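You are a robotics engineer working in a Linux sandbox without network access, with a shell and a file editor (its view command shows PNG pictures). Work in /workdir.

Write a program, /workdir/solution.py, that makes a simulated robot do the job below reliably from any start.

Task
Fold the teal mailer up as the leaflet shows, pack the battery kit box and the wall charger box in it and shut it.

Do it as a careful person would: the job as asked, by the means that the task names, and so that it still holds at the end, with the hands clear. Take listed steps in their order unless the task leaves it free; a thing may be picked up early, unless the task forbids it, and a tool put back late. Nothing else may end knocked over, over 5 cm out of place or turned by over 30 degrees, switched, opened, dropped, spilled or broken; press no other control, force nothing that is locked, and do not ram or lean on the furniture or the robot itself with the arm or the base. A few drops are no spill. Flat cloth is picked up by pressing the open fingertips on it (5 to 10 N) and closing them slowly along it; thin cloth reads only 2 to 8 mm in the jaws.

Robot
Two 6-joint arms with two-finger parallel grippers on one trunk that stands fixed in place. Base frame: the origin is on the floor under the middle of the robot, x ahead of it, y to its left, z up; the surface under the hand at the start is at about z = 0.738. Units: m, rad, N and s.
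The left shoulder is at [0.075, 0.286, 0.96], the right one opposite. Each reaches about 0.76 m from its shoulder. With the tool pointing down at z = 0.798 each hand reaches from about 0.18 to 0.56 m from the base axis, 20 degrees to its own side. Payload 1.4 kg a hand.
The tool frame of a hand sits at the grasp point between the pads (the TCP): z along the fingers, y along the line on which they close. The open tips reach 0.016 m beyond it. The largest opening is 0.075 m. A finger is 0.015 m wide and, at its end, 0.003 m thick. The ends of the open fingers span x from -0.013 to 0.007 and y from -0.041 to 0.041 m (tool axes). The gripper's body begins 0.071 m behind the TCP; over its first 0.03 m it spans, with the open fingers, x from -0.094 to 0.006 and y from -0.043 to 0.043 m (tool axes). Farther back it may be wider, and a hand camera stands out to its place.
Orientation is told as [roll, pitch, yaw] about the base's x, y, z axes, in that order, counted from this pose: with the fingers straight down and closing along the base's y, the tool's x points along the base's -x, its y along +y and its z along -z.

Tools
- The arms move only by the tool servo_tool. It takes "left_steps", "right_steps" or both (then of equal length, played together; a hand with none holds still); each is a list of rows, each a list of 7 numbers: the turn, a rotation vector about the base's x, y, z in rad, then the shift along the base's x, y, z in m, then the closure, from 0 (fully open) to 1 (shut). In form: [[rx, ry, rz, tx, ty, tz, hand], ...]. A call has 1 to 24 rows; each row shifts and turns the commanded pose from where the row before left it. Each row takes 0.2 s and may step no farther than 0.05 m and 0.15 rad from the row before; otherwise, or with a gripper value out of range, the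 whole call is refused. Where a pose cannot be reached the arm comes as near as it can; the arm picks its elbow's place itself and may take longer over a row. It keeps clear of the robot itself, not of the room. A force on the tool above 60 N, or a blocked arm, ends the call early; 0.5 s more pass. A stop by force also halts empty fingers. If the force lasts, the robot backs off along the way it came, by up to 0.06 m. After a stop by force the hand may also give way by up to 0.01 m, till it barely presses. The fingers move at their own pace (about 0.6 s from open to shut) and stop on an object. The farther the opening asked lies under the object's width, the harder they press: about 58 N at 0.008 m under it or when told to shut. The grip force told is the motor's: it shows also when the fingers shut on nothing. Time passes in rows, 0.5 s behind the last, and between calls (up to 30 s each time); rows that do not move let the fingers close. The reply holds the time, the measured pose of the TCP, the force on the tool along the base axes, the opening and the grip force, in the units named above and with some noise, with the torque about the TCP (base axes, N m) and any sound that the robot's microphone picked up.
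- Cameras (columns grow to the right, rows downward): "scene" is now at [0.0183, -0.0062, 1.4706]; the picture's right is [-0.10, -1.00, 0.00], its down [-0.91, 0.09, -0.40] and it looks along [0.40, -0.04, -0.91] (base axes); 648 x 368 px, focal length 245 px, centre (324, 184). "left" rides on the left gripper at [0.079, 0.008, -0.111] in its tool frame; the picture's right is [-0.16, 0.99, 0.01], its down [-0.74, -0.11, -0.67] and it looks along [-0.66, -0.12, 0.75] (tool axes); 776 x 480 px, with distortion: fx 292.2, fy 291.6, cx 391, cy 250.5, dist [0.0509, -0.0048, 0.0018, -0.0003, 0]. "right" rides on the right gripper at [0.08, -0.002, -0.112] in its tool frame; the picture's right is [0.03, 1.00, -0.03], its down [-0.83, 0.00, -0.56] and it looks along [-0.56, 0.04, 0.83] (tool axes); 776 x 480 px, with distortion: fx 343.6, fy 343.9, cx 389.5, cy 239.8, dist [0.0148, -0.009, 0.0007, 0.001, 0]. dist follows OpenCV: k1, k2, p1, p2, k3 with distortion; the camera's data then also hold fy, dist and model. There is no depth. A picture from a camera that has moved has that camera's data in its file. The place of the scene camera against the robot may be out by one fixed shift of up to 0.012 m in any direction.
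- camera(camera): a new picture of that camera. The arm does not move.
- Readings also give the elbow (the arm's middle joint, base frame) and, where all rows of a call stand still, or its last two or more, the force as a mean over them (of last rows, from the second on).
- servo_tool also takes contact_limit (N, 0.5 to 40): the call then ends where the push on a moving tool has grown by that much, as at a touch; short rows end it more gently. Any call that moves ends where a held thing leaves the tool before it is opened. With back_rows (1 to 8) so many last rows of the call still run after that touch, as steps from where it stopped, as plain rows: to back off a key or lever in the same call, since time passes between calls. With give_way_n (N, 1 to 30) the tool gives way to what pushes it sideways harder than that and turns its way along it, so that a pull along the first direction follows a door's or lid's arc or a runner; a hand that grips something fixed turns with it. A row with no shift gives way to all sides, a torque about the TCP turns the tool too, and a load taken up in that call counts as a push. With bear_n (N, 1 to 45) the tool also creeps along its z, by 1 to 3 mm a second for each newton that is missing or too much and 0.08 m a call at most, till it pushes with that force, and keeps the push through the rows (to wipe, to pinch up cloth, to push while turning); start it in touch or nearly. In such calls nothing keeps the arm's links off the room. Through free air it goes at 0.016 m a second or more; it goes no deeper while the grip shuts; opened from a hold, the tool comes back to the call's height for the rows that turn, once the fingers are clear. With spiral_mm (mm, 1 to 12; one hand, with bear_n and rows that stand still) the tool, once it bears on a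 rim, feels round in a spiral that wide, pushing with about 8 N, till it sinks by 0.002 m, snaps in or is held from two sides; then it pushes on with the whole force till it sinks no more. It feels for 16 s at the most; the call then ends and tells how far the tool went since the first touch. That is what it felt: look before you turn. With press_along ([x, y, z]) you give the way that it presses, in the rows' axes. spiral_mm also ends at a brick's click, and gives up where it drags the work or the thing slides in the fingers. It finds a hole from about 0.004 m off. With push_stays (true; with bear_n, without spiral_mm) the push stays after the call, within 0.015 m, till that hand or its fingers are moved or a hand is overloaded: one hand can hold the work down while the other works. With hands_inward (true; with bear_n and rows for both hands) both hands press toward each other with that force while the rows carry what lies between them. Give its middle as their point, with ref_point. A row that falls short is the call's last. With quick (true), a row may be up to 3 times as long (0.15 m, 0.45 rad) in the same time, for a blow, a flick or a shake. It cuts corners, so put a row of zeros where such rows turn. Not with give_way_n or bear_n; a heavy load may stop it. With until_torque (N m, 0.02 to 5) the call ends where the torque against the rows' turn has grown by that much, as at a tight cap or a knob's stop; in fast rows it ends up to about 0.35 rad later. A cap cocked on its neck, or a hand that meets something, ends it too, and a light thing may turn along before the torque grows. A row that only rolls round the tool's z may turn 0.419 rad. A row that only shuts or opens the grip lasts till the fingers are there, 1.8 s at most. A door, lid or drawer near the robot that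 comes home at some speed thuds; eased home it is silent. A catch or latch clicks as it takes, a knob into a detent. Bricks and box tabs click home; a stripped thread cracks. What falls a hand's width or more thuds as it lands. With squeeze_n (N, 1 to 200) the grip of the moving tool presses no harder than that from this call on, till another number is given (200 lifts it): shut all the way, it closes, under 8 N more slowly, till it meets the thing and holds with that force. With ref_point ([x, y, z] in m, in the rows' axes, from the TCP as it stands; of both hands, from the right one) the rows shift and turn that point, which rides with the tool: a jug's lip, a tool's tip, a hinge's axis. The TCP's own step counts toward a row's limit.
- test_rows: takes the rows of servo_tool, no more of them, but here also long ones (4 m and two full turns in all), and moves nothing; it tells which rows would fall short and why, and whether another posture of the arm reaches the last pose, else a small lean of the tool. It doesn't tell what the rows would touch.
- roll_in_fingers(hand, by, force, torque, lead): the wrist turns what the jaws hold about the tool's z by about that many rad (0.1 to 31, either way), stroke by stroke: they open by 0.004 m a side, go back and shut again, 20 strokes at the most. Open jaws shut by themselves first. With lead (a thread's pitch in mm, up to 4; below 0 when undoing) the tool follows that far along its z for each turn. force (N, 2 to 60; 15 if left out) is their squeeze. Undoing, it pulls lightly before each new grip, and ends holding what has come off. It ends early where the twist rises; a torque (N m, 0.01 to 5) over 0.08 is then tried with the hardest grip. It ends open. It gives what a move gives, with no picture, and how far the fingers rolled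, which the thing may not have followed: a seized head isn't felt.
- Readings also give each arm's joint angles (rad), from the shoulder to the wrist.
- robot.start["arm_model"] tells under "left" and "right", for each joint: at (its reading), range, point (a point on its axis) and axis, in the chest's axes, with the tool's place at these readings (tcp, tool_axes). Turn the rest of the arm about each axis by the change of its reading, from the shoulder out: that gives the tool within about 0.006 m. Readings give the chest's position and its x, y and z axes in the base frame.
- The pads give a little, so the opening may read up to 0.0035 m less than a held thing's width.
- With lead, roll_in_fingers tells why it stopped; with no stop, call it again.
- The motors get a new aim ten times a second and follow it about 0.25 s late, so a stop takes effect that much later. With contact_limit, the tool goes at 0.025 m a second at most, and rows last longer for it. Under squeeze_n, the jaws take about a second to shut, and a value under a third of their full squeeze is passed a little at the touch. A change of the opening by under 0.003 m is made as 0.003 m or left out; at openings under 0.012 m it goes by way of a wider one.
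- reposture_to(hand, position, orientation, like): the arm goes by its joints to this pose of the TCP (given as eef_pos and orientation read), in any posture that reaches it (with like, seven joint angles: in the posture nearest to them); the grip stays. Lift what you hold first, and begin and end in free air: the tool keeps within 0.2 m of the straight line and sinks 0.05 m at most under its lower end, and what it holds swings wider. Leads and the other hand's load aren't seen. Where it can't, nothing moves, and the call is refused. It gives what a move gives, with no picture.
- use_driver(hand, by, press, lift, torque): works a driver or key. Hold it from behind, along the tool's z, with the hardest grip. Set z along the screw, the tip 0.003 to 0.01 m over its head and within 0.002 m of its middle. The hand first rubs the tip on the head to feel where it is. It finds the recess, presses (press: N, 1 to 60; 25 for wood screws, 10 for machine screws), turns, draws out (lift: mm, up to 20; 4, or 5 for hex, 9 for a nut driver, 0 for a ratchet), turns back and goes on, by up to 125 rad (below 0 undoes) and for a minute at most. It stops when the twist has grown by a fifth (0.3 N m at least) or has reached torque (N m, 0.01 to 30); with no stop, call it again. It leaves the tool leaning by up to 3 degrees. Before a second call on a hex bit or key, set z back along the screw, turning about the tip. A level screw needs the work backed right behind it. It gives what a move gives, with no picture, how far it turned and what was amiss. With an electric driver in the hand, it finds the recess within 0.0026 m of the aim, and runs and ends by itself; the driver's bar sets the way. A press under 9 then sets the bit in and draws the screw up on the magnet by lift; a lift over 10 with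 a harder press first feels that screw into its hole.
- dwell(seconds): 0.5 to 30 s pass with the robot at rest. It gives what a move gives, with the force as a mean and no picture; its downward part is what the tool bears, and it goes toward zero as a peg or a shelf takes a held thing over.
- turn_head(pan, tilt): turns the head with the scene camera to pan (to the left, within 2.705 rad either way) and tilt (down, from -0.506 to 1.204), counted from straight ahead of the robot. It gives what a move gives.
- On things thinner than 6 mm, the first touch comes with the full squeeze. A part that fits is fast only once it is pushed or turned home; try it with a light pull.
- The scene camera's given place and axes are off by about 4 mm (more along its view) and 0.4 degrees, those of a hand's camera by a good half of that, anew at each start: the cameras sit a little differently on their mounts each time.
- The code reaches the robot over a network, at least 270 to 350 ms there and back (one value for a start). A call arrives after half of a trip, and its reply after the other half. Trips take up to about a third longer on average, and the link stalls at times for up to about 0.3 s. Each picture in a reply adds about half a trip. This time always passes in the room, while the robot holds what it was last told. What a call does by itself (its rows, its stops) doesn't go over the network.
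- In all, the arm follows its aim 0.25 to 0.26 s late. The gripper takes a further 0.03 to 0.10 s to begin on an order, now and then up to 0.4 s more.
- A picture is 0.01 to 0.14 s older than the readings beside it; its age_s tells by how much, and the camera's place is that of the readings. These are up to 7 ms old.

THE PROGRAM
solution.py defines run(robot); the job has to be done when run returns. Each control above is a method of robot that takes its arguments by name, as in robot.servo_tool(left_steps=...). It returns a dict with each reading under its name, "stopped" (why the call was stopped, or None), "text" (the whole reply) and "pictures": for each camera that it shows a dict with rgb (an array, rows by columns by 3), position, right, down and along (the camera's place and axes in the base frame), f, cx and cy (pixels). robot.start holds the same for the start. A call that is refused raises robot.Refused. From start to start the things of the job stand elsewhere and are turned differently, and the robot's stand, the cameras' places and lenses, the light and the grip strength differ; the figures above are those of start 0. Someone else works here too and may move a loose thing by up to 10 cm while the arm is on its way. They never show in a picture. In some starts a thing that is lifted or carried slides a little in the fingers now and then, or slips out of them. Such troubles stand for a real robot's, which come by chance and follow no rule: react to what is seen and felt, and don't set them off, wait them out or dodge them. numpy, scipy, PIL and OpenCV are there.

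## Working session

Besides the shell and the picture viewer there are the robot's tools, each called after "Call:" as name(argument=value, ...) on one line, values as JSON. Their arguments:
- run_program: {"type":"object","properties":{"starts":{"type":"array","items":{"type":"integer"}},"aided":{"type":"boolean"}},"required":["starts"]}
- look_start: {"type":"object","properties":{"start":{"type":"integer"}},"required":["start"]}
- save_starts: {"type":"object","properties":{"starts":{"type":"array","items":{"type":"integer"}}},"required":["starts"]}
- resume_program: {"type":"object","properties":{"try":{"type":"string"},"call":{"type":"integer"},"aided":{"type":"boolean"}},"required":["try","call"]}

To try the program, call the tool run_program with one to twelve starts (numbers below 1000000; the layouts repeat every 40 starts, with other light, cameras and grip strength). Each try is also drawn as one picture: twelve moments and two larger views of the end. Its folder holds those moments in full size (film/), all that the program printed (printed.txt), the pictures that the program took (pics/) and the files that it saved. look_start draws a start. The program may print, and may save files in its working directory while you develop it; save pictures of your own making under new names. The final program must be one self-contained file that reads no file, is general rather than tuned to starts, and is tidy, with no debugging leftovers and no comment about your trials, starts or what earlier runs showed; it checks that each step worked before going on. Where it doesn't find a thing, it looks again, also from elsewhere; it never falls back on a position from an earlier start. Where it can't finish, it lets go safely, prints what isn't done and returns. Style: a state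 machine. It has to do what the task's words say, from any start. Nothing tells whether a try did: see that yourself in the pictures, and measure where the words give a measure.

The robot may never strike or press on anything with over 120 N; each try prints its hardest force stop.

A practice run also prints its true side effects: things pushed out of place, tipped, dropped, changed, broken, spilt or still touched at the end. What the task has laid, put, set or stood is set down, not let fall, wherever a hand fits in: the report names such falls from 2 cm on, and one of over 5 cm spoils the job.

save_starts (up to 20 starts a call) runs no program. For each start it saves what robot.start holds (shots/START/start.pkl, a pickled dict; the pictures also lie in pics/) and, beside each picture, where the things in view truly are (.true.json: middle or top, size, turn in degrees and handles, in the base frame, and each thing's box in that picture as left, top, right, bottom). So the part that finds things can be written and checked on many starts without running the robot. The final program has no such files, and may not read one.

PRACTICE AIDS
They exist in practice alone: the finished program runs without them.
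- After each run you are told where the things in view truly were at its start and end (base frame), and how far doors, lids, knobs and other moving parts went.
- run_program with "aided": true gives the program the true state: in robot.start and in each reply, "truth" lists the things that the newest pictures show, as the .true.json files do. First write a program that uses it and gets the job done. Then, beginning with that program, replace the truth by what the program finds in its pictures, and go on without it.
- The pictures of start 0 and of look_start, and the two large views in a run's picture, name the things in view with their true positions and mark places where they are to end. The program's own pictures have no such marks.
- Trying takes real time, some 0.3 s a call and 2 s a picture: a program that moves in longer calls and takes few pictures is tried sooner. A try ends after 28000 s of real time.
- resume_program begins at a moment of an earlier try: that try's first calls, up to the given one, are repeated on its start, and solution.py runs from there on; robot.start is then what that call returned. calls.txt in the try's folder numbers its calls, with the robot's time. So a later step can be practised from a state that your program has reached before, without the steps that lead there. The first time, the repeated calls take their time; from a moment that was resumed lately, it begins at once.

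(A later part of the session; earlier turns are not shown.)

```bash
cd /workdir && cat src/f_track.py src/f_ucarton.py src/f_vtable.py src/g_plan.py
```

```text
# ---------------------------------------------------------------- following the mailer in pictures

def mailer_edges(step=6 * MM):
    """Points along the outlines of all panels, once for each face: panel, point, outward normal, face, is it cut?"""
    flat, found = Mailer(np.eye(4)), []
    for k, (name, panel) in enumerate(PANELS.items()):
        joined = [j for j, other in enumerate(NAMES) if PANELS[other].parent == name or panel.parent == other]
        for a, b, normal in zip(panel.corners, np.roll(panel.corners, -1, 0), panel.normals):
            count = int(np.linalg.norm(b - a) / step)
            for point in a + np.outer((np.arange(count) + 0.5) / max(count, 1), b - a):
                cut = flat.locate(np.array([point + 0.5 * MM * normal]))[0][joined].min() > 0
                found += [(k, point, normal, face, cut) for face in (1, -1)]
    return [np.array(column) for column in zip(*found)]


def lineage(name):
    return [name, *lineage(PANELS[name].parent)] if name else []


EDGES = mailer_edges()
HANGS_ON = np.array([[crease in lineage(name) for crease in NAMES[1:]] for name in NAMES])


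class Outline:
    """The points of a picture at which a mailer's teal should end, each with the direction in which it ends."""

    def __init__(self, view, camera, mailer, crease=None):
        chosen = HANGS_ON[EDGES[0], NAMES.index(crease) - 1] if crease else slice(None)
        panel, point, normal, face, cut = (column[chosen] for column in EDGES)
        eye, turn = camera[:3, 3], mailer.stack[panel, :3, :3]
        point = np.einsum("nij,nj->ni", turn, point) + mailer.stack[panel, :3, 3]
        out, up = np.einsum("nij,nj->ni", turn, normal), turn[:, :, 2] * face[:, None]
        face_seen, rim_seen = dot(up, eye - point) > HALF_CARD, cut & (dot(out, eye - point) > 0)
        side = unit(cross(cross(out, up), eye - point))
        side *= np.sign(np.where(face_seen, dot(side, out), -dot(side, up)))[:, None]
        point = point + HALF_CARD * np.where(cut[:, None], up, side)
        pixel = (point - eye) @ camera[:3, 2] / view.focal[0]
        uv = view.project(point, camera)
        use = np.flatnonzero((face_seen | rim_seen) & (pixel > 1e-4) & view.shows(uv))
        inner, outer = (mailer.hits(eye, point[use] + way * pixel[use, None] * side[use]) for way in (-3, 3))
        ends = np.isinf(outer).all(0) | (rim_seen & (np.abs(dot(side, up)) * HALF_CARD > 0.35 * pixel))[use]
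        ends &= np.isfinite(inner).any(0)
        nearest = np.minimum(inner, outer)
        nearest[panel[use], np.arange(len(use))] = np.inf
        use = use[ends & (nearest.min(0) > -0.002)]
        self.view, self.panel, self.point, self.pixel, self.uv = view, panel[use], point[use], pixel[use], uv[use]
        flow = np.stack([view.project(self.point + MM * axis, camera) - self.uv for axis in np.eye(3)], -1) / MM
        self.across = unit(np.einsum("nij,nj->ni", flow, cross(out, up)[use]))[:, ::-1] * [-1, 1]
        self.across *= np.sign(dot(np.einsum("nij,nj->ni", flow, side[use]), self.across))[:, None]
        slope = np.einsum("ni,nij->nj", self.across, flow)
        pivots = np.array([apply(mailer.frames[name], PANELS[name].crease) for name in NAMES[1:]])
        axes = np.array([mailer.vector(name, *PANELS[name].axis) for name in NAMES[1:]])
        # How far each point moves across the outline with the mailer's pose and creases, and with the camera's pose.
        self.by_mailer = np.c_[slope, cross(self.point - mailer.hinge, slope) @ mailer.level,
                               dot(cross(self.point[:, None] - pivots, slope[:, None]), axes) * HANGS_ON[self.panel]]
        self.by_camera = -np.c_[slope @ camera[:3, :3], cross(self.point - eye, slope) @ camera[:3, :3]]

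    def match(self, reach):
        """How far across, up to about reach pixels, the teal does end, and how clearly (0 to 1)."""
        if not len(self.uv):
            return np.zeros(0), np.zeros(0)
        view, reach = self.view, np.broadcast_to(reach, len(self.uv))[:, None]
        steps = np.arange(-np.ceil(reach.max()) - 2, np.ceil(reach.max()) + 2.1, 0.5)
        line, steps = self.uv[:, None] + steps[:, None] * self.across[:, None], steps[4:-4]
        chroma, teal = sample(view.chroma, line), sample(view.teal, line)
        beyond = np.minimum(teal[:, 8:], teal[:, 5:-3])
        clear = np.clip((teal[:, :-8] - beyond - 0.06) / 0.12, 0, 1) * (teal[:, :-8] > 0.2)
        clear *= (np.abs(steps) <= reach) & view.shows(line[:, 8:])
        drop = (chroma[:, 3:-5] - chroma[:, 5:-3]) * clear
        best = (np.sqrt(np.maximum(drop, 0)) * np.exp(-0.3 * (steps / np.maximum(reach, 4)) ** 2)).argmax(1)
        near = np.clip(best[:, None] + np.arange(-3, 4), 0, len(steps) - 1)
        peak = np.take_along_axis(drop, near, 1)
        peak = np.maximum(peak - 0.5 * peak.max(1, keepdims=True), 1e-6)
        return (peak * steps[near]).sum(1) / peak.sum(1), clear[np.arange(len(best)), best]


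def spread(shift, turn, crease, height=0.0005, tilt=0.002):
    """How far a guess of the mailer may be off: in place (m), in turn about its axes (rad) and at each crease (degrees)."""
    return np.r_[shift, shift, height, min(tilt, 0.002), tilt, turn, np.broadcast_to(crease, len(NAMES) - 1) * DEG]


class Sighting:
    """The mailer and the poses of the cameras, fitted to some pictures."""

    def __init__(self, views, guess, doubt):
        self.views, self.mailer = views, guess
        self.cameras = [view.pose for view in views]
        prior = block_diag(np.diag(doubt ** 2), *(view.cov for view in views))
        self.slots = [slice(len(doubt) + 6 * k, len(doubt) + 6 * k + 6) for k in range(len(views))]
        x, stiffness = np.zeros(len(prior)), np.linalg.inv(prior)
        for share in (2.5, 1.5, 1, 0.6, 0.3, 0.15, 0, 0):
            outlines, slopes = self.outlines(), []
            for outline, slot in zip(outlines, self.slots):
                slopes.append(np.zeros((len(outline.uv), len(x))))
                slopes[-1][:, :len(doubt)], slopes[-1][:, slot] = outline.by_mailer, outline.by_camera
            reaches = [np.clip(share * np.sqrt(dot(slope @ prior, slope)), 2.5 + MM / outline.pixel, 70)
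                       for slope, outline in zip(slopes, outlines)]
            found, clear = np.hstack([outline.match(reach) for outline, reach in zip(outlines, reaches)])
            noise = np.hypot(0.5, 0.6 * MM / np.concatenate([outline.pixel for outline in outlines]))
            slopes, step = np.vstack(slopes), np.zeros(len(x))
            for wide in (1, 0.5, 0.25, 0.15, 0.15):
                scale = np.maximum(noise, wide * np.concatenate(reaches))
                weight = clear / (1 + ((found - slopes @ step) / scale) ** 2 / 2) ** 2 / (2 * scale) ** 2
                self.cov = np.linalg.inv(slopes.T @ (slopes * weight[:, None]) + stiffness)
                step = self.cov @ (slopes.T @ (weight * found) - stiffness @ x)
            x += step
            moved = pose(guess.hinge + x[:3], rotv(guess.level @ x[3:6])) @ pose(-guess.hinge)
            self.mailer = Mailer(moved @ guess.place, {name: guess.angles[name] + by / DEG for name, by in zip(NAMES[1:], x[6:])})
            self.cameras = [view.pose @ pose(x[slot][:3], rotv(x[slot][3:])) for view, slot in zip(views, self.slots)]
        self.fits = clear * (np.abs(found - slopes @ step) < 2.5 * noise)
        self.panels = np.concatenate([outline.panel for outline in outlines])
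        self.counts = [part.sum() for part in np.split(self.fits, np.cumsum([len(o.uv) for o in outlines])[:-1])]
        self.score = (self.fits - 0.5).sum()

    def outlines(self, mailer=None, crease=None):
        return [Outline(view, camera, mailer or self.mailer, crease) for view, camera in zip(self.views, self.cameras)]

    def share(self, *names):
        """The share of these panels' outlines, or of all, that the pictures bear out."""
        fits = self.fits[np.isin(self.panels, [NAMES.index(name) for name in names or NAMES])]
        return fits.sum() / (len(fits) + 3)

    def best_angle(self, crease):
        """The angle of one crease at which what hangs on it matches the pictures best."""
        def score(angle):
            total = 0
            for outline in self.outlines(self.mailer.bent({crease: angle}), crease):
                reach = 1.5 + 2.5 * DEG * np.abs(outline.by_mailer[:, 5 + NAMES.index(crease)])
                total += (outline.match(reach)[1] - 0.5).sum()
            return total - 0.03 * abs(angle - self.mailer.angles[crease])

        return max(range(0, 135, 5), key=score)


def search_mailer(view, guess):
    """The guess shifted and turned on the table to where its outline best matches the teal in the picture."""
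    half, z = 72, guess.place[2, 3]
    teal = (view.from_above(view.teal, z) > 0.15).astype(np.float32)

    def matched(mailer):
        outline, kernel = Outline(view, view.pose, mailer), np.zeros((2 * half + 1, 2 * half + 1), np.float32)
        for offset, sign in ((-3.5, 1), (-8, 1), (3.5, -2)):
            spots = view.on_level(outline.uv + offset * outline.across, z) - mailer.place[:3, 3]
            np.add.at(kernel, tuple(np.clip(np.round(spots[:, :2] / CELL), -half, half).astype(int).T + half), sign)
        _, score, _, (j, i) = cv2.minMaxLoc(cv2.matchTemplate(teal, kernel, cv2.TM_CCORR))
        return score / (len(outline.uv) + 1), Mailer(pose([*GRID[i + half, j + half], z], mailer.place[:3, :3]), mailer.angles)

    return max((matched(guess.turned(turn * DEG)) for turn in range(-180, 180, 3)), key=lambda found: found[0])[1]


# ---------------------------------------------------------------- finding the two boxes

def tint(view, name):
    """How much of a box's own colour, green or orange, each pixel has."""
    r, g, b = np.moveaxis(view.image, 2, 0)
    return np.maximum(g - np.maximum(r, b) if "battery" in name else np.minimum(r - g, 3 * (g - b)), 0)


SQUARE = np.array([(-0.5, -0.5), (0.5, -0.5), (0.5, 0.5), (-0.5, 0.5)])
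COLOURED_TOP = [(x, max(y, -0.08), 1) for x, y in SQUARE]
WHITE_TOP = [(x, min(y, -0.08), 1) for x, y in SQUARE]
FLANKS = [[(*a, 0), (*b, 0), (*b, 1), (*a, 1)] for a, b in zip(SQUARE, np.roll(SQUARE, -1, 0))]


def fit_carton(view, guess, mailer):
    """Fit a box, coloured but for a white strip along its top, to the picture. Gives it and the share left unexplained."""
    frame = view.project(replace(guess, size=guess.size + [0.05, 0.05, 0]).points(FLANKS)).reshape(-1, 2)
    low, high = np.clip([frame.min(0), frame.max(0)], 0, view.size - 1)
    stride = max(1, np.sqrt(np.prod(high - low) / 2500))
    uv = np.stack(np.meshgrid(*map(np.arange, low, high + 1, [stride] * 2)), -1).reshape(-1, 2)
    spots = view.on_level(uv, guess.place[2, 3] + guess.size[2])
    uv = uv[view.shows(uv) & (mailer.hits(view.pose[:3, 3], spots).min(0) > 0)]
    if len(uv) < 100:
        return guess, 1.0
    colour, light = (sample(image, uv[None])[0] for image in (tint(view, guess.name), view.light))
    strong = colour > 0.22 * (light + 20)
    if strong.sum() < 25:
        return guess, 1.0
    level = np.percentile(colour[strong], 60)
    colour = np.clip((colour / level - 0.1) / 0.75, 0, 1)
    bright = np.clip((light / np.percentile(light, 60) - 1.04) / 0.15, 0, 1) * (1 - colour)

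    def carton(x):
        return Carton(guess.name, flat_pose(*x[:2], guess.place[2, 3], x[2]), x[3:])

    def misfit(x):
        corners = view.project(carton(x).points([COLOURED_TOP, WHITE_TOP, *FLANKS]))
        inward = unit(np.roll(corners, -1, 1) - corners)[..., ::-1] * [1, -1]
        facing = dot(inward[:, 0], corners[:, 2] - corners[:, 0]) > 0
        inside = np.clip(0.5 + (inward @ uv.T - dot(inward, corners)[..., None]) / (1.5 + 0.7 * stride), 0, 1)
        top, white, *flanks = np.maximum(inside[:, :2] + inside[:, 2:] - 1, 0).prod(1) * facing[:, None]
        flank = sum(flanks)
        shade = np.clip(flank @ (colour - top) / (flank @ flank + 1), 0.2, 1)
        return np.r_[colour - top - shade * flank, 0.5 * (bright - white * (white @ bright) / (white @ white + 1)),
                     (x[3:] / guess.size - 1) / [0.05, 0.05, 0.03]]

    starts = [np.r_[guess.points([0, y, 0])[:2], guess.heading + turn, guess.size]
              for y, turn in ((0, 0), (-0.2, 0), (0, np.pi), (0.2, np.pi))]
    best = min((least_squares(misfit, x, x_scale=[1, 1, 20, 1, 1, 1], ftol=1e-3, max_nfev=25) for x in starts),
               key=lambda fit: fit.cost)
    return carton(best.x), (best.fun[:len(uv)] ** 2).sum() / (colour @ colour)


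def search_carton(view, name, mailer, table):
    """The box of this name in the picture, or None."""
    size = np.array(CARTONS[name])
    mask = (tint(view, name) > 0.22 * (view.light + 20)).astype(np.uint8) * view.free
    found = []
    for blob in cv2.findContours(cv2.morphologyEx(mask, cv2.MORPH_CLOSE, np.ones((5, 5))), cv2.RETR_EXTERNAL,
                                 cv2.CHAIN_APPROX_SIMPLE)[0]:
        (x, y), sides, turn = cv2.minAreaRect(view.on_level(blob, table + size[2])[:, :2].astype(np.float32))
        if 0.25 < np.prod(sides) / np.prod(size[:2]) < 2.5 and 0.1 < x < 0.85 and abs(y) < 0.7:
            guess = Carton(name, flat_pose(x, y, table, (turn + 90 * (sides[0] < sides[1])) * DEG), size)
            carton, misfit = fit_carton(view, guess, mailer)
            found.append((misfit + 2 * (np.log(carton.size / size) ** 2).sum(), carton))
    misfit, carton = min(found, key=lambda pair: pair[0], default=(1, None))
    return carton if misfit < 0.4 else None


# ---------------------------------------------------------------- the table

def on_grid(points):
    return (np.asarray(points)[..., :2] - GRID[0, 0])[..., ::-1] / CELL


def distance_to(mask):
    """For each cell of the grid, how far outside the mask it lies in m; below nought inside."""
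    outside, inside = (cv2.distanceTransform(part.astype(np.uint8), cv2.DIST_L2, 5) for part in (~mask, mask))
    return np.clip(outside - inside, -200, 200) * CELL


def hull(corners):
    mask = np.zeros(GRID.shape[:2], np.uint8)
    return cv2.fillConvexPoly(mask, cv2.convexHull(np.round(on_grid(corners)).astype(np.int32)), 1) > 0


class Table:
    """What the head's camera shows round the flat blank, as distances: to the table's rim, the leaflet, other things."""

    def __init__(self, view, mailer, cartons):
        self.z = z = mailer.place[2, 3] - HALF_CARD
        shades = np.log(cv2.GaussianBlur(view.image, (0, 0), 0.6) + 15)
        slope = np.hypot(cv2.Sobel(shades, -1, 1, 0), cv2.Sobel(shades, -1, 0, 1)).max(2) / 8
        smooth = distance_to(view.from_above(cv2.medianBlur(slope, 3) < 0.02, z) > 0.5) < -0.007
        light, teal = view.from_above(view.light, z), view.from_above(view.teal, z)
        warmth = view.from_above(shades[..., 0] - shades[..., 2], z)
        blank = distance_to(np.any([hull(apply(mailer.frames[name], PANELS[name].corners)) for name in NAMES], 0))
        known = np.min([blank] + [distance_to(hull(view.on_level(view.project(carton.points(FLANKS)), z))) - 0.01
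                                  for carton in cartons], 0)
        beside = smooth & (blank > 0) & (blank < 0.07)
        labels = cv2.connectedComponents((smooth & (known > 0)).astype(np.uint8))[1]
        patches = [labels == k for k in np.unique(labels[(distance_to(labels == 0) > 0.018) & (GRID[..., 0] > 0.19)])]
        patches = [patch for patch in patches if patch.sum() > 100 and np.median(light[patch]) > 0.8 * np.median(light[beside])
                   and abs(np.median(warmth[patch]) - np.median(warmth[beside])) < 0.15]
        own = np.vstack([GRID[patch] for patch in patches if (patch & beside).any()]
                        + [thing.place[:2, 3] for thing in (mailer, *cartons)])
        tops = [hull(cv2.boxPoints(cv2.minAreaRect(own.astype(np.float32))))] + [hull(GRID[patch]) for patch in patches]
        self.rim = -distance_to(np.maximum.accumulate(distance_to(distance_to(np.any(tops, 0)) < 0.035) < -0.02, 0))
        bare = distance_to(np.any(patches + [known < 0.012], 0))
        things = distance_to(distance_to((bare > 0.015) & (self.rim > 0)) < -0.013) - 0.013
        pictured = distance_to((teal > 0.2) & (blank > 0.02) & (blank < 0.25) & (self.rim > 0.3)) < -0.012
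        board = (bare > 0.017) & (distance_to(pictured) < 0.13)
        self.leaflet = distance_to(hull(GRID[board]) if board.any() else board)
        self.things = distance_to((things < 0) & (self.leaflet > 0.02))
        self.plain = np.min([distance_to(bare > 0.012), self.rim, self.leaflet], 0)

    def gaps(self, points):
        """How far points lie from the low things and from the leaflet, which leans back."""
        height = points[..., 2] - self.z
        low = sample(self.things, on_grid(points))
        leaflet = sample(self.leaflet, on_grid(points[..., :2] - 0.35 * height[..., None] * unit(points[..., :2])))
        return np.minimum(*(np.where(height < top, aside, np.maximum(aside, height - top))
                            for aside, top in ((low, 0.02), (leaflet, 0.28))))

    def gap(self, balls):
        return (self.gaps(balls[None])[0] - balls[:, 3]).min()


# ---------------------------------------------------------------- keeping clear

FROM_TIP = np.hypot(*fingers(0)[:, [0, 2]].T)
COARSE = np.r_[0:len(FROM_TIP):3, -54:0]


class Picks:
    """Hands out a motion's free figures: each its usual value, moved within its range by the next deviation."""

    def __init__(self, deviations=()):
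        self.deviations = deviations
        self.values = []

    def __call__(self, usual, spread):
        k = len(self.values)
        self.values.append(usual + spread * np.tanh(self.deviations[k] if k < len(self.deviations) else 0))
        return self.values[-1]


@dataclass
class Path:
    hand: str
    stops: list
    joints: list
    bodies: list
    lacks: np.ndarray
    values: list


class Planner:
    """Fits motions to the arms' reach and to the room that there is, and finds the ways between them."""

    def __init__(self, arms):
        self.arms = arms
        self.table = 0.74
        self.things = {}
        self.random = np.random.default_rng(0)

    def bodies(self, hand, q=None, opening=None, push=(0, 0, 0), at=(0, 0, 0)):
        """An arm where it truly is, and where the robot's own check for collisions has it."""
        arm = self.arms[hand]
        if q is None:
            q, opening, push = arm.goal_q, arm.opening, arm.push
        return arm.balls(q, opening), arm.balls(q, opening, push, at)

    @staticmethod
    def lack_between(one, other):
        return 0.014 - min(ball_gap(a[COARSE], b[COARSE]) for a, b in zip(one, other))

    def lacks(self, bodies, mailer, touch=(), clasp=()):
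        """How much room is lacking towards the mailer, the table, the robot's deck and the other things."""
        balls = bodies[0]
        depth = np.r_[FROM_TIP, np.full(len(balls) - len(FROM_TIP), 0.1)]
        free = 0.004 + 0.08 * np.minimum(depth, 0.1)
        near = np.minimum(free, 0.3 * (depth - 0.04))
        wanted = np.array([near - (name in clasp) if name in touch else free for name in NAMES + ["table"]])
        lack = wanted - np.vstack([mailer.gaps(balls), balls[:, 2] - balls[:, 3] - self.table])
        return np.array([lack[:-1].max(), lack[-1].max(), max(0.012 - deck_gap(balls), 0.024 - deck_gap(bodies[1])),
                         max((-thing.gap(balls + np.outer(free, [0, 0, 0, 1]))
                              for name, thing in self.things.items() if name not in touch), default=-1)])

    def trace(self, hand, motion, deviations=(), old=None, only=None):
        """The path for these deviations; with an old path, only some of its stops are worked out anew."""
        arm, picks = self.arms[hand], Picks(deviations)
        stops = motion(picks, hand)
        found = list(zip(old.joints, old.bodies, old.lacks)) if old else [None] * len(stops)
        for k in only if old else range(len(stops)):
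            stop = stops[k]
            q, beyond = arm.reach(stop.pose)
            bodies = self.bodies(hand, q, stop.opening, stop.force, stop.at)
            found[k] = q, bodies, np.r_[beyond, self.lacks(bodies, stop.mailer, stop.touch, stop.clasp)]
        joints, bodies, lacks = zip(*found)
        return Path(hand, stops, joints, bodies, np.array(lacks), picks.values)

    def lacks_of(self, paths, only=None):
        """All lacks of the paths, the last being those of the still hand at each stop of the moving one."""
        work, holder = paths[0], paths[-1]
        still = holder.bodies[-1] if paths[1:] else self.bodies(OTHER[work.hand])
        paired = paths[1:] and len(work.stops) == len(holder.stops)
        between = np.full(len(work.stops), -1.0)
        for k in range(len(work.stops)) if only is None else only:
            stop = work.stops[k]
            between[k] = (self.lack_between(work.bodies[k], holder.bodies[k] if paired else still)
                          + 0.002 * np.hypot(*stop.force[:2]))
            if paths[1:] and stop.held and not paired:
                between[k] = max(between[k], self.lacks(still, stop.mailer, holder.stops[-1].touch)[0])
        return np.concatenate([path.lacks.ravel() for path in paths] + [between])

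    def fit(self, motions, scatter=0.0, rounds=8):
        """Paths for a motion of one hand or of each; the first moves while the second stays at its end.

        Gives the paths, the largest lack of room or reach in m, and a cost."""
        def traced(x):
            paths = [self.trace(*motion, x[owner == k]) for k, motion in enumerate(motions.items())]
            return paths, self.lacks_of(paths)

        def misfit(x, lacks):
            return np.r_[np.maximum(lacks, 0) / 0.0015, x]

        counts = []
        for hand, motion in motions.items():
            motion(picks := Picks(), hand)
            counts.append(len(picks.values))
        owner = np.repeat(range(len(counts)), counts)
        x = self.random.normal(0, scatter, len(owner))
        paths, lacks = traced(x)
        for _ in range(rounds):
            if lacks.max() < 0.001:
                break
            now, slopes = misfit(x, lacks), []
            pairs = np.flatnonzero(lacks[-len(paths[0].stops):] > -0.001)
            for k, step in zip(owner, 0.05 * np.eye(len(x))):
                path, near = paths[k], list(paths)
                only = {*np.flatnonzero(path.lacks.max(1) > -0.001), *np.minimum(pairs, len(path.stops) - 1), len(path.stops) - 1}
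                near[k] = self.trace(path.hand, motions[path.hand], (x + step)[owner == k], path, only)
                slopes.append((misfit(x + step, self.lacks_of(near, pairs)) - now) / 0.05)
            slopes = np.array(slopes)
            for damping in (0.3, 3, 20, 150):
                step = np.clip(np.linalg.solve(slopes @ slopes.T + damping * np.eye(len(x)), -slopes @ now), -0.7, 0.7)
                tried = traced(x + step)
                if np.linalg.norm(misfit(x + step, tried[1])) < 0.99 * np.linalg.norm(now):
                    x, (paths, lacks) = x + step, tried
                    break
            else:
                break
        return paths, lacks.max(), np.linalg.norm(misfit(x, lacks))

    def route(self, hand, goal, opening, mailer):
        """Joint angles to pass through on the way to the goal, or None."""
        arm, other = self.arms[hand], self.bodies(OTHER[hand])

        def lack(q):
            balls, aimed = self.bodies(hand, q, opening)
            if arm.cargo:
                balls = np.vstack([carry(arm.true_tcp(q, arm.way) @ TIP, arm.cargo.balls()), balls])
            return max(self.lacks((balls, aimed), mailer).max(), self.lack_between((balls, aimed), other))

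        def span(a, b):
            return np.linalg.norm((a - b) * [0.45, 0.45, 0.4, 0.25, 0.2, 0.1])

        def clear(a, b):
            steps = np.linspace(a, b, 2 + int(span(a, b) / 0.012))[1:]
            for q in [*steps[::-4], *steps]:
                allowed = max(-0.012, *(slack - 0.15 * span(q, end) for end, slack in ends))
                if lack(q) > allowed:
                    return False
            return True

        nodes = [arm.goal_q, goal]
        ends = [(q, max(lack(q), 0) + 0.003) for q in nodes]
        if self.lack_between(self.bodies(hand, goal, opening), other) > 0.01:
            return None
        for q in nodes[:2]:
            tips = arm.true_tcp(q, arm.way) @ TIP
            for up, back, out in ((0.05, 0, 0), (0, 0.05, 0), (0.1, 0.02, 0), (0.02, 0.1, 0), (0.06, 0.03, 0.1),
                                  (0.17, 0.03, 0), (0.12, 0.03, 0.2)):
                nodes.append(arm.solve(pose([0, SIDE[hand] * out, up]) @ tips @ pose([0, 0, -back]), q, margin=0.15)[0])
        nodes.append(arm.rest)
        nodes += [np.clip(nodes[k % len(nodes)] + self.random.normal(0, 0.25, 6), arm.low + 0.15, arm.high - 0.15)
                  for k in range(34)]
        queue, reached = [(0, 0, [0])], set()
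        while queue:
            _, length, way = heapq.heappop(queue)
            if way[-1] in reached or (way[1:] and not clear(nodes[way[-2]], nodes[way[-1]])):
                continue
            if way[-1] == 1:
                return [nodes[k] for k in way[1:]]
            reached.add(way[-1])
            for k in set(range(len(nodes))) - reached:
                further = length + span(nodes[way[-1]], nodes[k]) + 0.01
                heapq.heappush(queue, (further + 1.3 * span(nodes[k], goal), further, way + [k]))
        return None
```

```bash
cd /workdir && cat src/h_folds.py
```

```text
# ---------------------------------------------------------------- motions of one hand
# Each is told for the right hand, in the mailer's axes, in mm, degrees and N, and is mirrored for the left.

SPRING_BACK = (10, 55, 95, 138, 180), (0, 20, 46, 75, 105)


def kept(angle):
    """The angle that a fresh crease springs back to."""
    return np.interp(angle, *SPRING_BACK)


def bend_for(angle):
    return np.interp(angle, *SPRING_BACK[::-1])


def tips_at(m, hand, point, heading, tilt, roll, offset=0.0):
    mirror = -SIDE[hand]
    return pose(point, m.level @ attitude(mirror * heading, tilt, mirror * roll)) @ pose([0, mirror * offset * MM, 0])


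def against(m, panel, face, tips, opening=0.0, also=(), finger=0):
    """The pose shifted along a panel's normal until the fingers just touch its inner (1) or outer (-1) face."""
    balls = fingers(opening)
    balls = carry(tips, balls[balls[:, 1] * finger >= 0])
    beyond, height = (a[[NAMES.index(name) for name in (panel, *also)]] for a in m.locate(balls[:, :3]))
    depth = (balls[:, 3] + HALF_CARD - face * height - 3 * beyond).max()
    return pose(m.vector(panel, 0, 0, face * depth)) @ tips


def astride(m, hand, first, second, tilt, **changes):
    """A stop with each fingertip on the outside of a panel; first and second give the panel and the spot on it."""
    a, b = (m.point(panel, x, SIDE[hand] * y, -1.5) for panel, x, y in (first, second))
    x, y, z = m.level.T @ (a - b) * [1, -SIDE[hand], 1] / MM
    opening = np.sqrt(x * x + y * y + z * z)
    tips = tips_at(m, hand, (a + b) / 2, np.arctan2(-x, y) / DEG, tilt, np.arcsin(z / opening) / DEG)
    for panel, finger in ((first[0], -SIDE[hand]), (second[0], SIDE[hand])) * 2:
        tips = against(m, panel, -1, tips, opening, finger=finger)
    return replace(Stop(tips, opening, mailer=m, touch=(first[0], second[0]), speed=0.05), **changes)


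def look_at(m, target, distance, heading, pick, hand):
    """Point the hand's camera at a point, so that it shows beyond the fingertips. The heading is the robot's."""
    turn = attitude(-SIDE[hand] * pick(heading, 30), pick(20, 15))
    eye = target - pick(distance, 80) * MM * (turn @ rotv(-pick(20, 5) * DEG * EY) @ EZ)
    return [Stop(pose(eye, turn) @ pose([-0.08, 0, 0.127]), mailer=m)]


def watch(m, pick, hand):
    return look_at(m, m.point("base", 30, 0, 40), 400, 80, pick, hand)


SURVEY = ((0.39, 0.06, 0.19, 40, 0), (0.32, 0.21, 0.10, 55, 15), (0.51, 0.21, 0.11, 100, -10), (0.49, 0.06, 0.13, 10, 20),
          (0.41, -0.04, 0.10, 95, -20), (0.32, -0.01, 0.10, 45, 0), (0.38, 0.10, 0.09, -20, 0), (0.38, 0.35, 0.15, 80, 0))


def survey(m, x, y, z, heading, roll, pick, hand):
    """One of the poses, spread over the working space, from which the hand's camera sees much of the flat blank."""
    point = x, np.clip(m.place[1, 3], -0.15, 0.15) + SIDE[hand] * pick(y, 0.04), m.place[2, 3] + z
    return [Stop(pose(point, attitude(-SIDE[hand] * pick(heading, 20), pick(8, 35), -SIDE[hand] * pick(roll, 15))), mailer=m)]


def hold_down(m, hand, panel, x, y, turn, opening=0.0, force=18.0):
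    """Press a lying panel onto the table."""
    tips = tips_at(m, hand, m.point(panel, x, SIDE[hand] * y), *turn)
    down = Stop(against(m, panel, 1, tips, opening), opening, mailer=m, touch=(panel, "table"), speed=0.05)
    return [down.shifted(0.035 * EZ), down, replace(down, force=-force * EZ)]


def hold_back(m, pick, hand):
    return hold_down(m, hand, "back", pick(95, 8), pick(45, 40), (pick(45, 50), pick(15, 25), 0), 60, 22)


def hold_base(m, pick, hand):
    return hold_down(m, hand, "base", pick(5, 20), pick(0, 60), (pick(60, 60), pick(25, 20), pick(-20, 25)))


def flatten_base(m, pick, hand):
    return hold_down(m.lying(), hand, "base", pick(15, 20), pick(30, 40), (pick(90, 60), pick(35, 13), pick(0, 20)))


def hold_base_rear(m, pick, hand):
    return hold_down(m, hand, "base", pick(32, 15), pick(78, 20), (pick(75, 50), pick(36, 12), pick(-10, 20)))


def hold_inside(m, pick, hand):
    return hold_down(m, hand, "base", pick(-12, 25), pick(35, 30), (pick(45, 60), pick(26, 20), pick(12, 30)))


def hold_side(m, pick, hand):
    return hold_down(m, hand, hand + " inner", pick(0, 15), pick(200, 10), (pick(85, 30), pick(35, 12), 0), WIDE, 28)


def hold_outer(m, pick, hand):
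    return hold_down(m, hand, hand + " outer", pick(0, 45), pick(135, 22), (pick(40, 120), pick(15, 35), pick(0, 35)), force=7)


def drag(hold, way, pick, hand):
    """Together with the other hand: slide the mailer through a list of its poses."""
    *down, held = hold(way[0], pick, hand)
    moves = [now.place @ inv(way[0].place) for now in way]
    spots = [apply(move, held.pose[:3, 3]) for move in moves]
    pulls = [held.force - 0.45 * held.force[2] * unit(b - a) for a, b in zip(spots, spots[1:])]
    return [*down[:2], down[-1], held,
            *(replace(held, pose=move @ held.pose, mailer=now, force=pull) for move, now, pull in zip(moves[1:], way[1:], pulls)),
            *(replace(stop, pose=moves[-1] @ stop.pose, mailer=way[-1]) for stop in (held, down[-1], *down[1::-1]))]


def lift_edge(bend, panel, edge, hinge, turn, offset, goal, pick, hand, leeway=25):
    """Press one pad against the edge of a lying panel and lift it by friction, so that its crease keeps an angle."""
    m = bend(0)
    heading, tilt, roll = turn[0], pick(turn[1], 20), turn[2]
    along = pick(0, leeway) * PANELS[panel].axis[:2]
    axle = m.point("base", *(hinge + along), -1)
    out = unit(m.point(panel, *(edge + along), -1) - axle)
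    radius = np.linalg.norm(np.subtract(edge, hinge))

    def stop(angle, beyond, opening=30.0, inward=0.0, upward=0.0, stays=None):
        ray, lift = (np.cos(a * DEG) * out + np.sin(a * DEG) * EZ for a in (angle, angle + 90))
        tips = tips_at(m, hand, axle + (radius + beyond) * MM * ray, heading, tilt, roll, offset * 15)
        return Stop(tips, opening, upward * lift - inward * ray, bend(stays or angle), (panel, "table"), speed=0.05)

    rest = kept(goal - 3)
    return [stop(0, -2, 46).shifted(0.025 * EZ), stop(0, -2, 46).shifted(0.006 * EZ, exact=True), stop(0, -2, 46), stop(0, -2, 46, 0, -1), stop(0, -2, 36, 0, -1),
            stop(0, -3, 36, 9, -5), replace(stop(0, -3, 30, 9, -5), pause=2),
            *(stop(angle, -3, 30, 10, 2) for angle in np.linspace(900 / radius, goal, 4)),
            stop((goal + rest) / 2, -2, 30, 5), stop(rest, -1, 30, 2), stop(rest, 20)]


def tip_base(m, pick, hand):
    """Lift the front edge, so that the base turns about the back wall's crease and stays off the table."""
    y = SIDE[hand] * 45
    return lift_edge(lambda a: m.bent({"back": a}, "back"), "front", (-135.5, y), (66.4, y), (90, 10, -10), -1, 32,
                     pick, hand)


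def raise_front(m, pick, hand):
    """With one finger under the front edge, tip the base well up; once it is pressed flat, bring the wall up."""
    y, tilt, roll = SIDE[hand] * pick(45, 30), pick(22, 20), pick(-38, 6)
    flat = m.lying().bent({"back": max(m.angles["back"], 17)})

    def stop(now, x, force=0.0, lean=0.0, **changes):
        point = now.point("front", x, y, -1.5)
        point[2] = max(point[2] - 0.012 * (not lean), flat.place[2, 3] + 0.003)
        tips = tips_at(m, hand, point, 90, tilt, roll + lean, -WIDE / 2)
        return replace(Stop(tips, WIDE, now.vector("front", 0, 0, force), now, ("front", "table"), speed=0.06), **changes)

    def tipped(angle, x, force=0.0, **changes):
        return stop(m.bent({"back": angle}, "back"), x, force, held=False, **changes)

    def raised(angle, x, force=0.0, **changes):
        return stop(flat.bent({"front": angle}), x, force, np.interp(angle, [30, 80], [1, 18]), **changes)

    start, sprung = m.angles["back"], flat.bent({"front": 50})
    return [tipped(start, -152).shifted(0.03 * EZ), tipped(start, -147, exact=True), tipped(start, -130),
            tipped(max(start, 12), -122, 2), tipped(30, -118, 3), tipped(54, -116, 3), tipped(35, -116),
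            tipped(16, -114),
            raised(35, -120, 5), raised(60, -120, 5), raised(90, -118, 4),
            raised(60, -120), raised(38, -124, mailer=sprung), raised(36, -154, mailer=sprung)]


def push_over(m, crease, panel, knots, goal, moment, hand, leave, flex={}, rest=None):
    """Lead a panel round a crease to the goal with shut fingers, and let it spring back.

    Each knot gives an angle, the spot on the panel and the hand's turn there. The hand comes and goes by the
    shift leave, in the panel's axes. Other creases flex meanwhile by the angles given."""
    start = m.angles[crease]
    rest = rest or max(start, kept(goal))
    angles, *columns = np.array(knots, float).T

    def stop(angle, load=0.0):
        now = m.bent({crease: angle} | {name: m.angles[name] + by(angle) * load for name, by in flex.items()})
        x, y, *turn = (np.interp(angle, angles, column) for column in columns)
        y *= SIDE[hand]
        tips = against(now, panel, -1, tips_at(m, hand, now.point(panel, x, y), *turn),
                       also=[name for name in flex if PANELS[name].parent == panel])
        lever = (np.r_[x, y, 0] * MM - PANELS[crease].crease) @ PANELS[crease].out
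        return Stop(tips, 0, now.vector(panel, 0, 0, load * moment / lever), now, (panel, *flex))

    def off(at):
        near = at.shifted(at.mailer.vector(panel, 0, 0, -0.008))
        return [near, near.shifted(at.mailer.vector(panel, leave[0], SIDE[hand] * leave[1], 0) * MM, touch=())]

    there = [stop(angle, np.interp(angle, [start, bend_for(start) + 1, bend_for(start) + 12], [0, 0.4, 1]))
             for angle in (*np.linspace(start, goal - 8, 6), goal)]
    there[-1].exact = True
    back = [stop(angle) for angle in np.linspace(goal, rest - 8, 4)[1:]]
    away = off(back[-1])
    away[-1].mailer = m.bent({crease: rest})
    return off(there[0])[::-1] + there + back + away


def crease_front(m, pick, hand, goal=155):
    y, heading, tilt = pick(-35, 12), pick(90, 30), pick(20, 20)
    knots = (45, -120, y, heading, tilt, pick(-23, 20)), (150, -114, y, heading, tilt, pick(-20, 15))
    return push_over(m, "front", "front", knots, goal, 0.28, hand, (-35, 0))


def stand_front(m, pick, hand):
    spot = -118, pick(-20, 30), pick(90, 30), pick(20, 20), pick(-22, 20)
    return push_over(m, "front", "front", [(0, *spot)], 95, 0.08, hand, (-35, 0), rest=87)


def raise_back(m, pick, hand):
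    knots = ((20, pick(203, 20), pick(134, 5), pick(3, 30), pick(22, 25), pick(62, 12)),
             (80, pick(182, 10), pick(116, 12), pick(10, 30), pick(8, 25), pick(68, 15)))
    return push_over(m, "back", hand + " wing", knots, 100, 0.35, hand, (0, 60),
                     {"lid": lambda a: 6, hand + " wing": lambda a: 6})


def crease_back(m, pick, hand, goal=155):
    knots = ((44, pick(190, 20), pick(122, 10), pick(10, 30), pick(12, 25), pick(65, 12)),
             (95, pick(152, 6), pick(88, 6), pick(22, 30), pick(0, 25), pick(60, 20)),
             (150, pick(148, 6), pick(86, 6), pick(15, 40), pick(0, 25), pick(35, 25)))
    return push_over(m, "back", "lid", knots, goal, 0.34, hand, (0, 80),
                     {"lid": lambda a: 3, hand + " wing": lambda a: 0, hand + " back ear": lambda a: 0})


def stand_back(m, pick, hand):
    spot = pick(195, 25), pick(125, 12), pick(12, 30), pick(10, 25), pick(62, 20)
    return push_over(m, "back", hand + " wing", [(0, *spot)], 93, 0.1, hand, (0, 60),
                     {"lid": lambda a: 2, hand + " wing": lambda a: 2}, 87)


def twist_front_ear(m, pick, hand, goal=158):
    """Take the ear from above and turn it in; the hand keeps the limp wall in place."""
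    ear, tilt, first = hand + " front ear", pick(0, 15), max(m.angles[hand + " front ear"], pick(15, 15))

    def stop(angle, opening, wall=84.0, facing=None, **changes):
        now = m.bent({ear: angle, "front": wall})
        turn = rotv((wall - 90) * DEG * EY) @ attitude(SIDE[hand] * (90 - (facing or angle)), tilt)
        tips = pose(now.point(ear, -111, SIDE[hand] * 146), m.level @ turn)
        return Stop(tips, opening, mailer=now, touch=(ear, "front"), **changes)

    around, sprung = stop(m.angles[ear], 40, m.angles["front"], first), stop(92, 36)
    return [around.shifted(0.035 * EZ, exact=True), around, replace(around, opening=0, pause=2),
            *(stop(angle, 0) for angle in np.linspace(first, goal, 7)[:-1]), stop(goal, 0, pause=4),
            stop(125, 0), stop(92, 0), sprung, sprung.shifted(0.035 * EZ, mailer=m.bent({ear: kept(goal)}))]


def crease_back_ear(m, pick, hand, goal=155):
    knots = ((0, pick(83, 3), 148, pick(3, 50), pick(5, 30), pick(50, 25)),
             (75, pick(83, 3), 145, pick(10, 60), pick(35, 25), pick(28, 35)),
             (150, pick(83, 3), 145, pick(48, 60), pick(35, 25), pick(-15, 35)))
    return push_over(m, hand + " back ear", hand + " back ear", knots, goal, 0.04, hand, (pick(20, 30), 28),
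                     {"back": lambda a: np.interp(a, [30, 150], [6, -14])})


def lift_side(m, pick, hand):
    inner, y = hand + " inner", SIDE[hand]
    return lift_edge(lambda a: m.bent({inner: a}), inner, (0, y * 249), (0, y * 184.3), (0, 15, 10), 1, 48, pick, hand, 8)


def side_parts(side):
    return [f"{side} {name}" for name in ("outer", "top", "inner", "front ear", "back ear")]


def latch(m, hand, x, tilt):
    """Squeeze the foot of the doubled wall shut, then press its top down with the palm till the tabs click."""
    def stop(z, opening, force=0.0, **changes):
        tips = tips_at(m, hand, m.point("base", x, SIDE[hand] * 105, z), 0, tilt, 0)
        return Stop(tips, opening, -force * EZ, m, (*side_parts(hand), "base", "table", "front"), side_parts(hand), speed=0.05,
                    at=(0.015, 0, -0.085), **changes)

    return [stop(12, 0, 3, pause=3, ratchet=True), stop(12, 8.5, 3, pause=2),
            stop(11, 8.5, 42, pause=8), stop(10, 16, 42, pause=6), stop(13, 16), stop(13, 44), stop(95, 44)]


def fold_side(m, pick, hand):
    """Stand the side up with shut fingers; then one finger rolls the inner wall over while the other backs the outer."""
    outer, top, inner = (f"{hand} {name}" for name in ("outer", "top", "inner"))
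    side, x, first, last, lean = SIDE[hand], pick(12, 8), pick(18, 25), pick(33, 3), pick(55, 8)
    touch = (outer, top, inner, hand + " front ear", hand + " back ear", "table")

    def shape(up, over):
        return m.bent({outer: up, top: (crest := np.interp(over, [0, 45, 90, 145, 180], [0, 20, 55, 78, 85])), inner: over - crest})

    def pushed(up, over, y, force, opening=0.0, roll=lean, **changes):
        now = shape(up, over)
        tips = tips_at(m, hand, now.point(inner, x, side * y), 0, np.interp(up, [0, 90], [first, last]), roll, -opening / 2)
        tips = against(now, inner, -1, tips, opening)
        tips[2, 3] = max(tips[2, 3], m.place[2, 3] + 0.002)
        return Stop(tips, opening, now.vector(inner, 0, 0, force), now, touch, speed=0.06, **changes)

    def pinched(over, back, front, up=90, **changes):
        now = shape(up, over)
        a, b = now.point(outer, x, side * back, -1.5), now.point(inner, x, side * front, -1.5)
        tips = tips_at(m, hand, (a + b) / 2, 0, last, np.arcsin(unit(b - a)[2]) / DEG)
        return Stop(tips, np.linalg.norm(b - a) / MM, -3 * EZ, now, touch, speed=0.05, **changes)

    up, over = m.angles[outer], m.angles[top] + m.angles[inner]
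    if over > 70:
        around = replace(pinched(over, 140, 225, up), force=(0, 0, 0))
        begin = [around.shifted(-back * around.pose[:3, 2], exact=back == 0.015) for back in (0.05, 0.015, 0)]
        begin.append(pinched(max(over - 10, 95), 138, 227, (up + 90) / 2))
    else:
        before = pushed(up, over, 264, 0)
        before.pose[2, 3] = max(m.place[2, 3] + 0.003, before.pose[2, 3] - 0.03)
        begin = [before.shifted(0.03 * EZ), replace(before, exact=True), pushed(up, over, 241, 0), pushed(up + 6, 28, 233, 0.5),
                 *(pushed(angle, 30, 227, 1.5) for angle in (18, 40, 62) if angle > up + 8), pushed(80, 30, 227, 1.5, 0, 50),
                 pushed(85, 35, 227, 1.5, 62, 50, pause=2), pushed(88, 55, 227, 1.5, 62, 48), pushed(89, 80, 227, 2, 62, 45)]
    return [*begin, pinched(105, 135, 230), pinched(125, 131, 235), pinched(140, 127, 240), pinched(150, 123, 244, pause=1),
            *latch(shape(90, 180), hand, x, last)]


def hold_wall(m, pick, hand):
    """Pinch the finished side wall and press it onto the table."""
    tips = tips_at(m, hand, m.point("base", pick(-30, 18), SIDE[hand] * 105, pick(42, 10)), 0, pick(25, 25), 0)
    around = Stop(tips, 32, mailer=m, touch=side_parts(hand))
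    shut = replace(around, opening=4, clasp=around.touch)
    return [around.shifted(0.05 * EZ), around, shut, replace(shut, force=-12 * EZ)]


def twist(m, hand, panel, spot, upright, turn, states):
    """Pinch a panel at a spot, lead it through the states and let go. The turn is the hand's in the upright state."""
    spot = spot[0], SIDE[hand] * spot[1]
    hold = inv(upright.frames[panel]) @ tips_at(m, hand, upright.point(panel, *spot), *turn)
    shut = [Stop(now.frames[panel] @ hold, 0, mailer=now, touch=(panel,)) for now in map(m.bent, states)]
    around = shut[0].shifted(m.point(panel, *spot) - shut[0].pose[:3, 3], opening=40, mailer=m)
    end = replace(shut[-1], opening=36)
    farthest = max(shut, key=lambda stop: stop.mailer.angles[panel])
    farthest.pause = 4
    return [around.shifted(-0.035 * around.pose[:3, 2], exact=True), around, replace(around, opening=0, pause=2), *shut,
            end, end.shifted(-0.035 * end.pose[:3, 2])]


def twist_wing(m, pick, hand):
    wing, lid = hand + " wing", pick(3, 8)
    return twist(m, hand, wing, (pick(222, 10), 138), m.bent({wing: 0, "lid": 90 - m.angles["back"]}),
                 (90, pick(50, 20), 0), [{wing: angle, "lid": lid} for angle in (pick(20, 12), 45, 70, 90, 108, 80, 55)])


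def twist_flap(m, pick, hand):
    lean = pick(-8, 12)
    states = ((3, pick(22, 10)), (0, 45), (lean / 2, 65), (lean, 85), (lean, 100), (0, 75), (3, 52))
    return twist(m, hand, "flap", (307, pick(42, 35)), m.bent({"flap": 0, "lid": 90 - m.angles["back"]}),
                 (90, pick(25, 35), 0), [{"lid": lid, "flap": flap} for lid, flap in states])


def lead_wings(m, pick, hand):
    """Together with the other hand: press the wings in and bring the lid down till they are between the side walls."""
    wing, inboard, tilts = hand + " wing", pick(62, 12), (pick(15, 30), pick(35, 30))

    def stop(lid, angle, inward=3.0, down=3.0, **changes):
        now = m.bent({"lid": lid, "left wing": angle, "right wing": angle})
        return astride(now, hand, ("flap", 277, inboard), (wing, 233, 130), np.interp(lid, [0, 60], tilts),
                       force=now.vector(wing, 0, 0, inward) - down * EZ, touch=(wing, "flap", "lid"), **changes)

    lid, away = m.angles["lid"], m.vector("base", 0, SIDE[hand], 1)
    first, last = stop(lid, m.angles[wing], 0, 0), stop(62, 89, 0, 0)
    return [first.shifted(0.025 * away), first.shifted(0.008 * away, exact=True), first, stop(lid + 3, 80, 1.5),
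            stop(lid + 8, 102), stop(22, 102), stop(36, 102), stop(50, 100), stop(62, 98), last,
            last.shifted(0.03 * away)]


def hold_rim(m, pick, hand):
    """Press on the top of the side wall, next to the wing."""
    tips = tips_at(m, hand, m.point("base", pick(15, 15), SIDE[hand] * 102.5, 72), pick(0, 30), pick(20, 25), pick(38, 12))
    down = Stop(tips, mailer=m, touch=(*side_parts(hand), hand + " wing", "lid"), speed=0.05)
    return [down.shifted(m.vector("base", 0, SIDE[hand] * 0.025, 0.025)),
            down.shifted(m.vector("base", 0, SIDE[hand] * 0.002, 0.008), exact=True), down, replace(down, force=-16 * EZ)]


def tuck_flap(m, pick, hand):
    """One finger bends the flap in while the other brings the lid down and presses it shut."""
    y, tilt, shut = pick(10, 35), pick(25, 25), 180 - m.angles["back"]

    def stop(above, flap, force=3.0, **changes):
        return astride(m.bent({"lid": shut - above, "flap": flap}), hand, ("flap", 304, y), ("lid", 238, y), tilt,
                       force=m.vector("base", force, 0, -force), **changes)

    def pressed(above, force=0.0, **changes):
        now = m.bent({"lid": shut - above, "flap": 95})
        tips = tips_at(m, hand, now.point("lid", 238, SIDE[hand] * y, -1.5), 90, tilt, -8 - above, 27)
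        return Stop(against(now, "lid", -1, tips, 54, finger=SIDE[hand]), 54, -force * EZ, now, ("lid", "flap", "front"),
                    speed=0.05, **changes)

    above, flap = shut - m.angles["lid"], m.angles["flap"]
    first, last = stop(above, flap, 0), pressed(0)
    return [first.shifted(0.035 * EZ), first.shifted(0.012 * EZ, exact=True), first, stop((above + 40) / 2, 85, 2),
            stop(38, 118, pause=2), stop(28, 118), stop(19, 116), pressed(14, 3), pressed(7, 5),
            pressed(0, 10, pause=3), last, last.shifted(0.04 * EZ)]


def shift_carton(m, goal, height, carton, pick, hand):
    """Go down beside a carton, and later down to its goal from the height given. The hand heads along their x."""
    tilt = pick(15, 40)
    low = max(0.005 + 0.005 * np.sin(abs(tilt) * DEG), carton.size[2] - 0.017)
    hold = pose([0.006 * np.tan(tilt * DEG) - 0.003, 0, low], attitude(0, tilt))
    around = Stop(carton.place @ hold, WIDE, mailer=m, touch=(carton.name, "table"), speed=0.06)
    there = replace(around, pose=goal @ hold, opening=carton.size[1] / MM + 8, touch=(*CARTONS, *NAMES, "table"))
    return [around.shifted(0.05 * EZ), around.shifted(0.032 * EZ, exact=True), replace(around, exact=True),
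            there.shifted(height * EZ), there]



def slide_carton(m, goal, carton, pick, hand):
    """Press both fingertips on a box that lies too far off for a grip, and slide it."""
    away = carton.place[:2, 3] - SHOULDER[hand]
    turn = gap(carton.place, goal)[1][2]
    heading = pick((np.arctan2(away[1], away[0]) - 0.2 * turn - carton.heading) / DEG, 40)
    hold = pose([0, 0, carton.size[2] + 0.002], attitude(heading, pick(30, 35)))

    def stop(u, force=(0, 0, 0)):
        return Stop(blend(carton.place, goal, u) @ hold, 34, force, m, (carton.name, "table"), speed=0.05)

    pull = 1.5 * unit(goal[:3, 3] - carton.place[:3, 3]) - 6 * EZ
    return [stop(0).shifted(0.04 * EZ), stop(0).shifted(0.01 * EZ, exact=True), stop(0), stop(0, -6 * EZ),
            *(stop(u, pull) for u in (0.15, 0.5, 1)), stop(1), stop(1).shifted(0.04 * EZ)]
```

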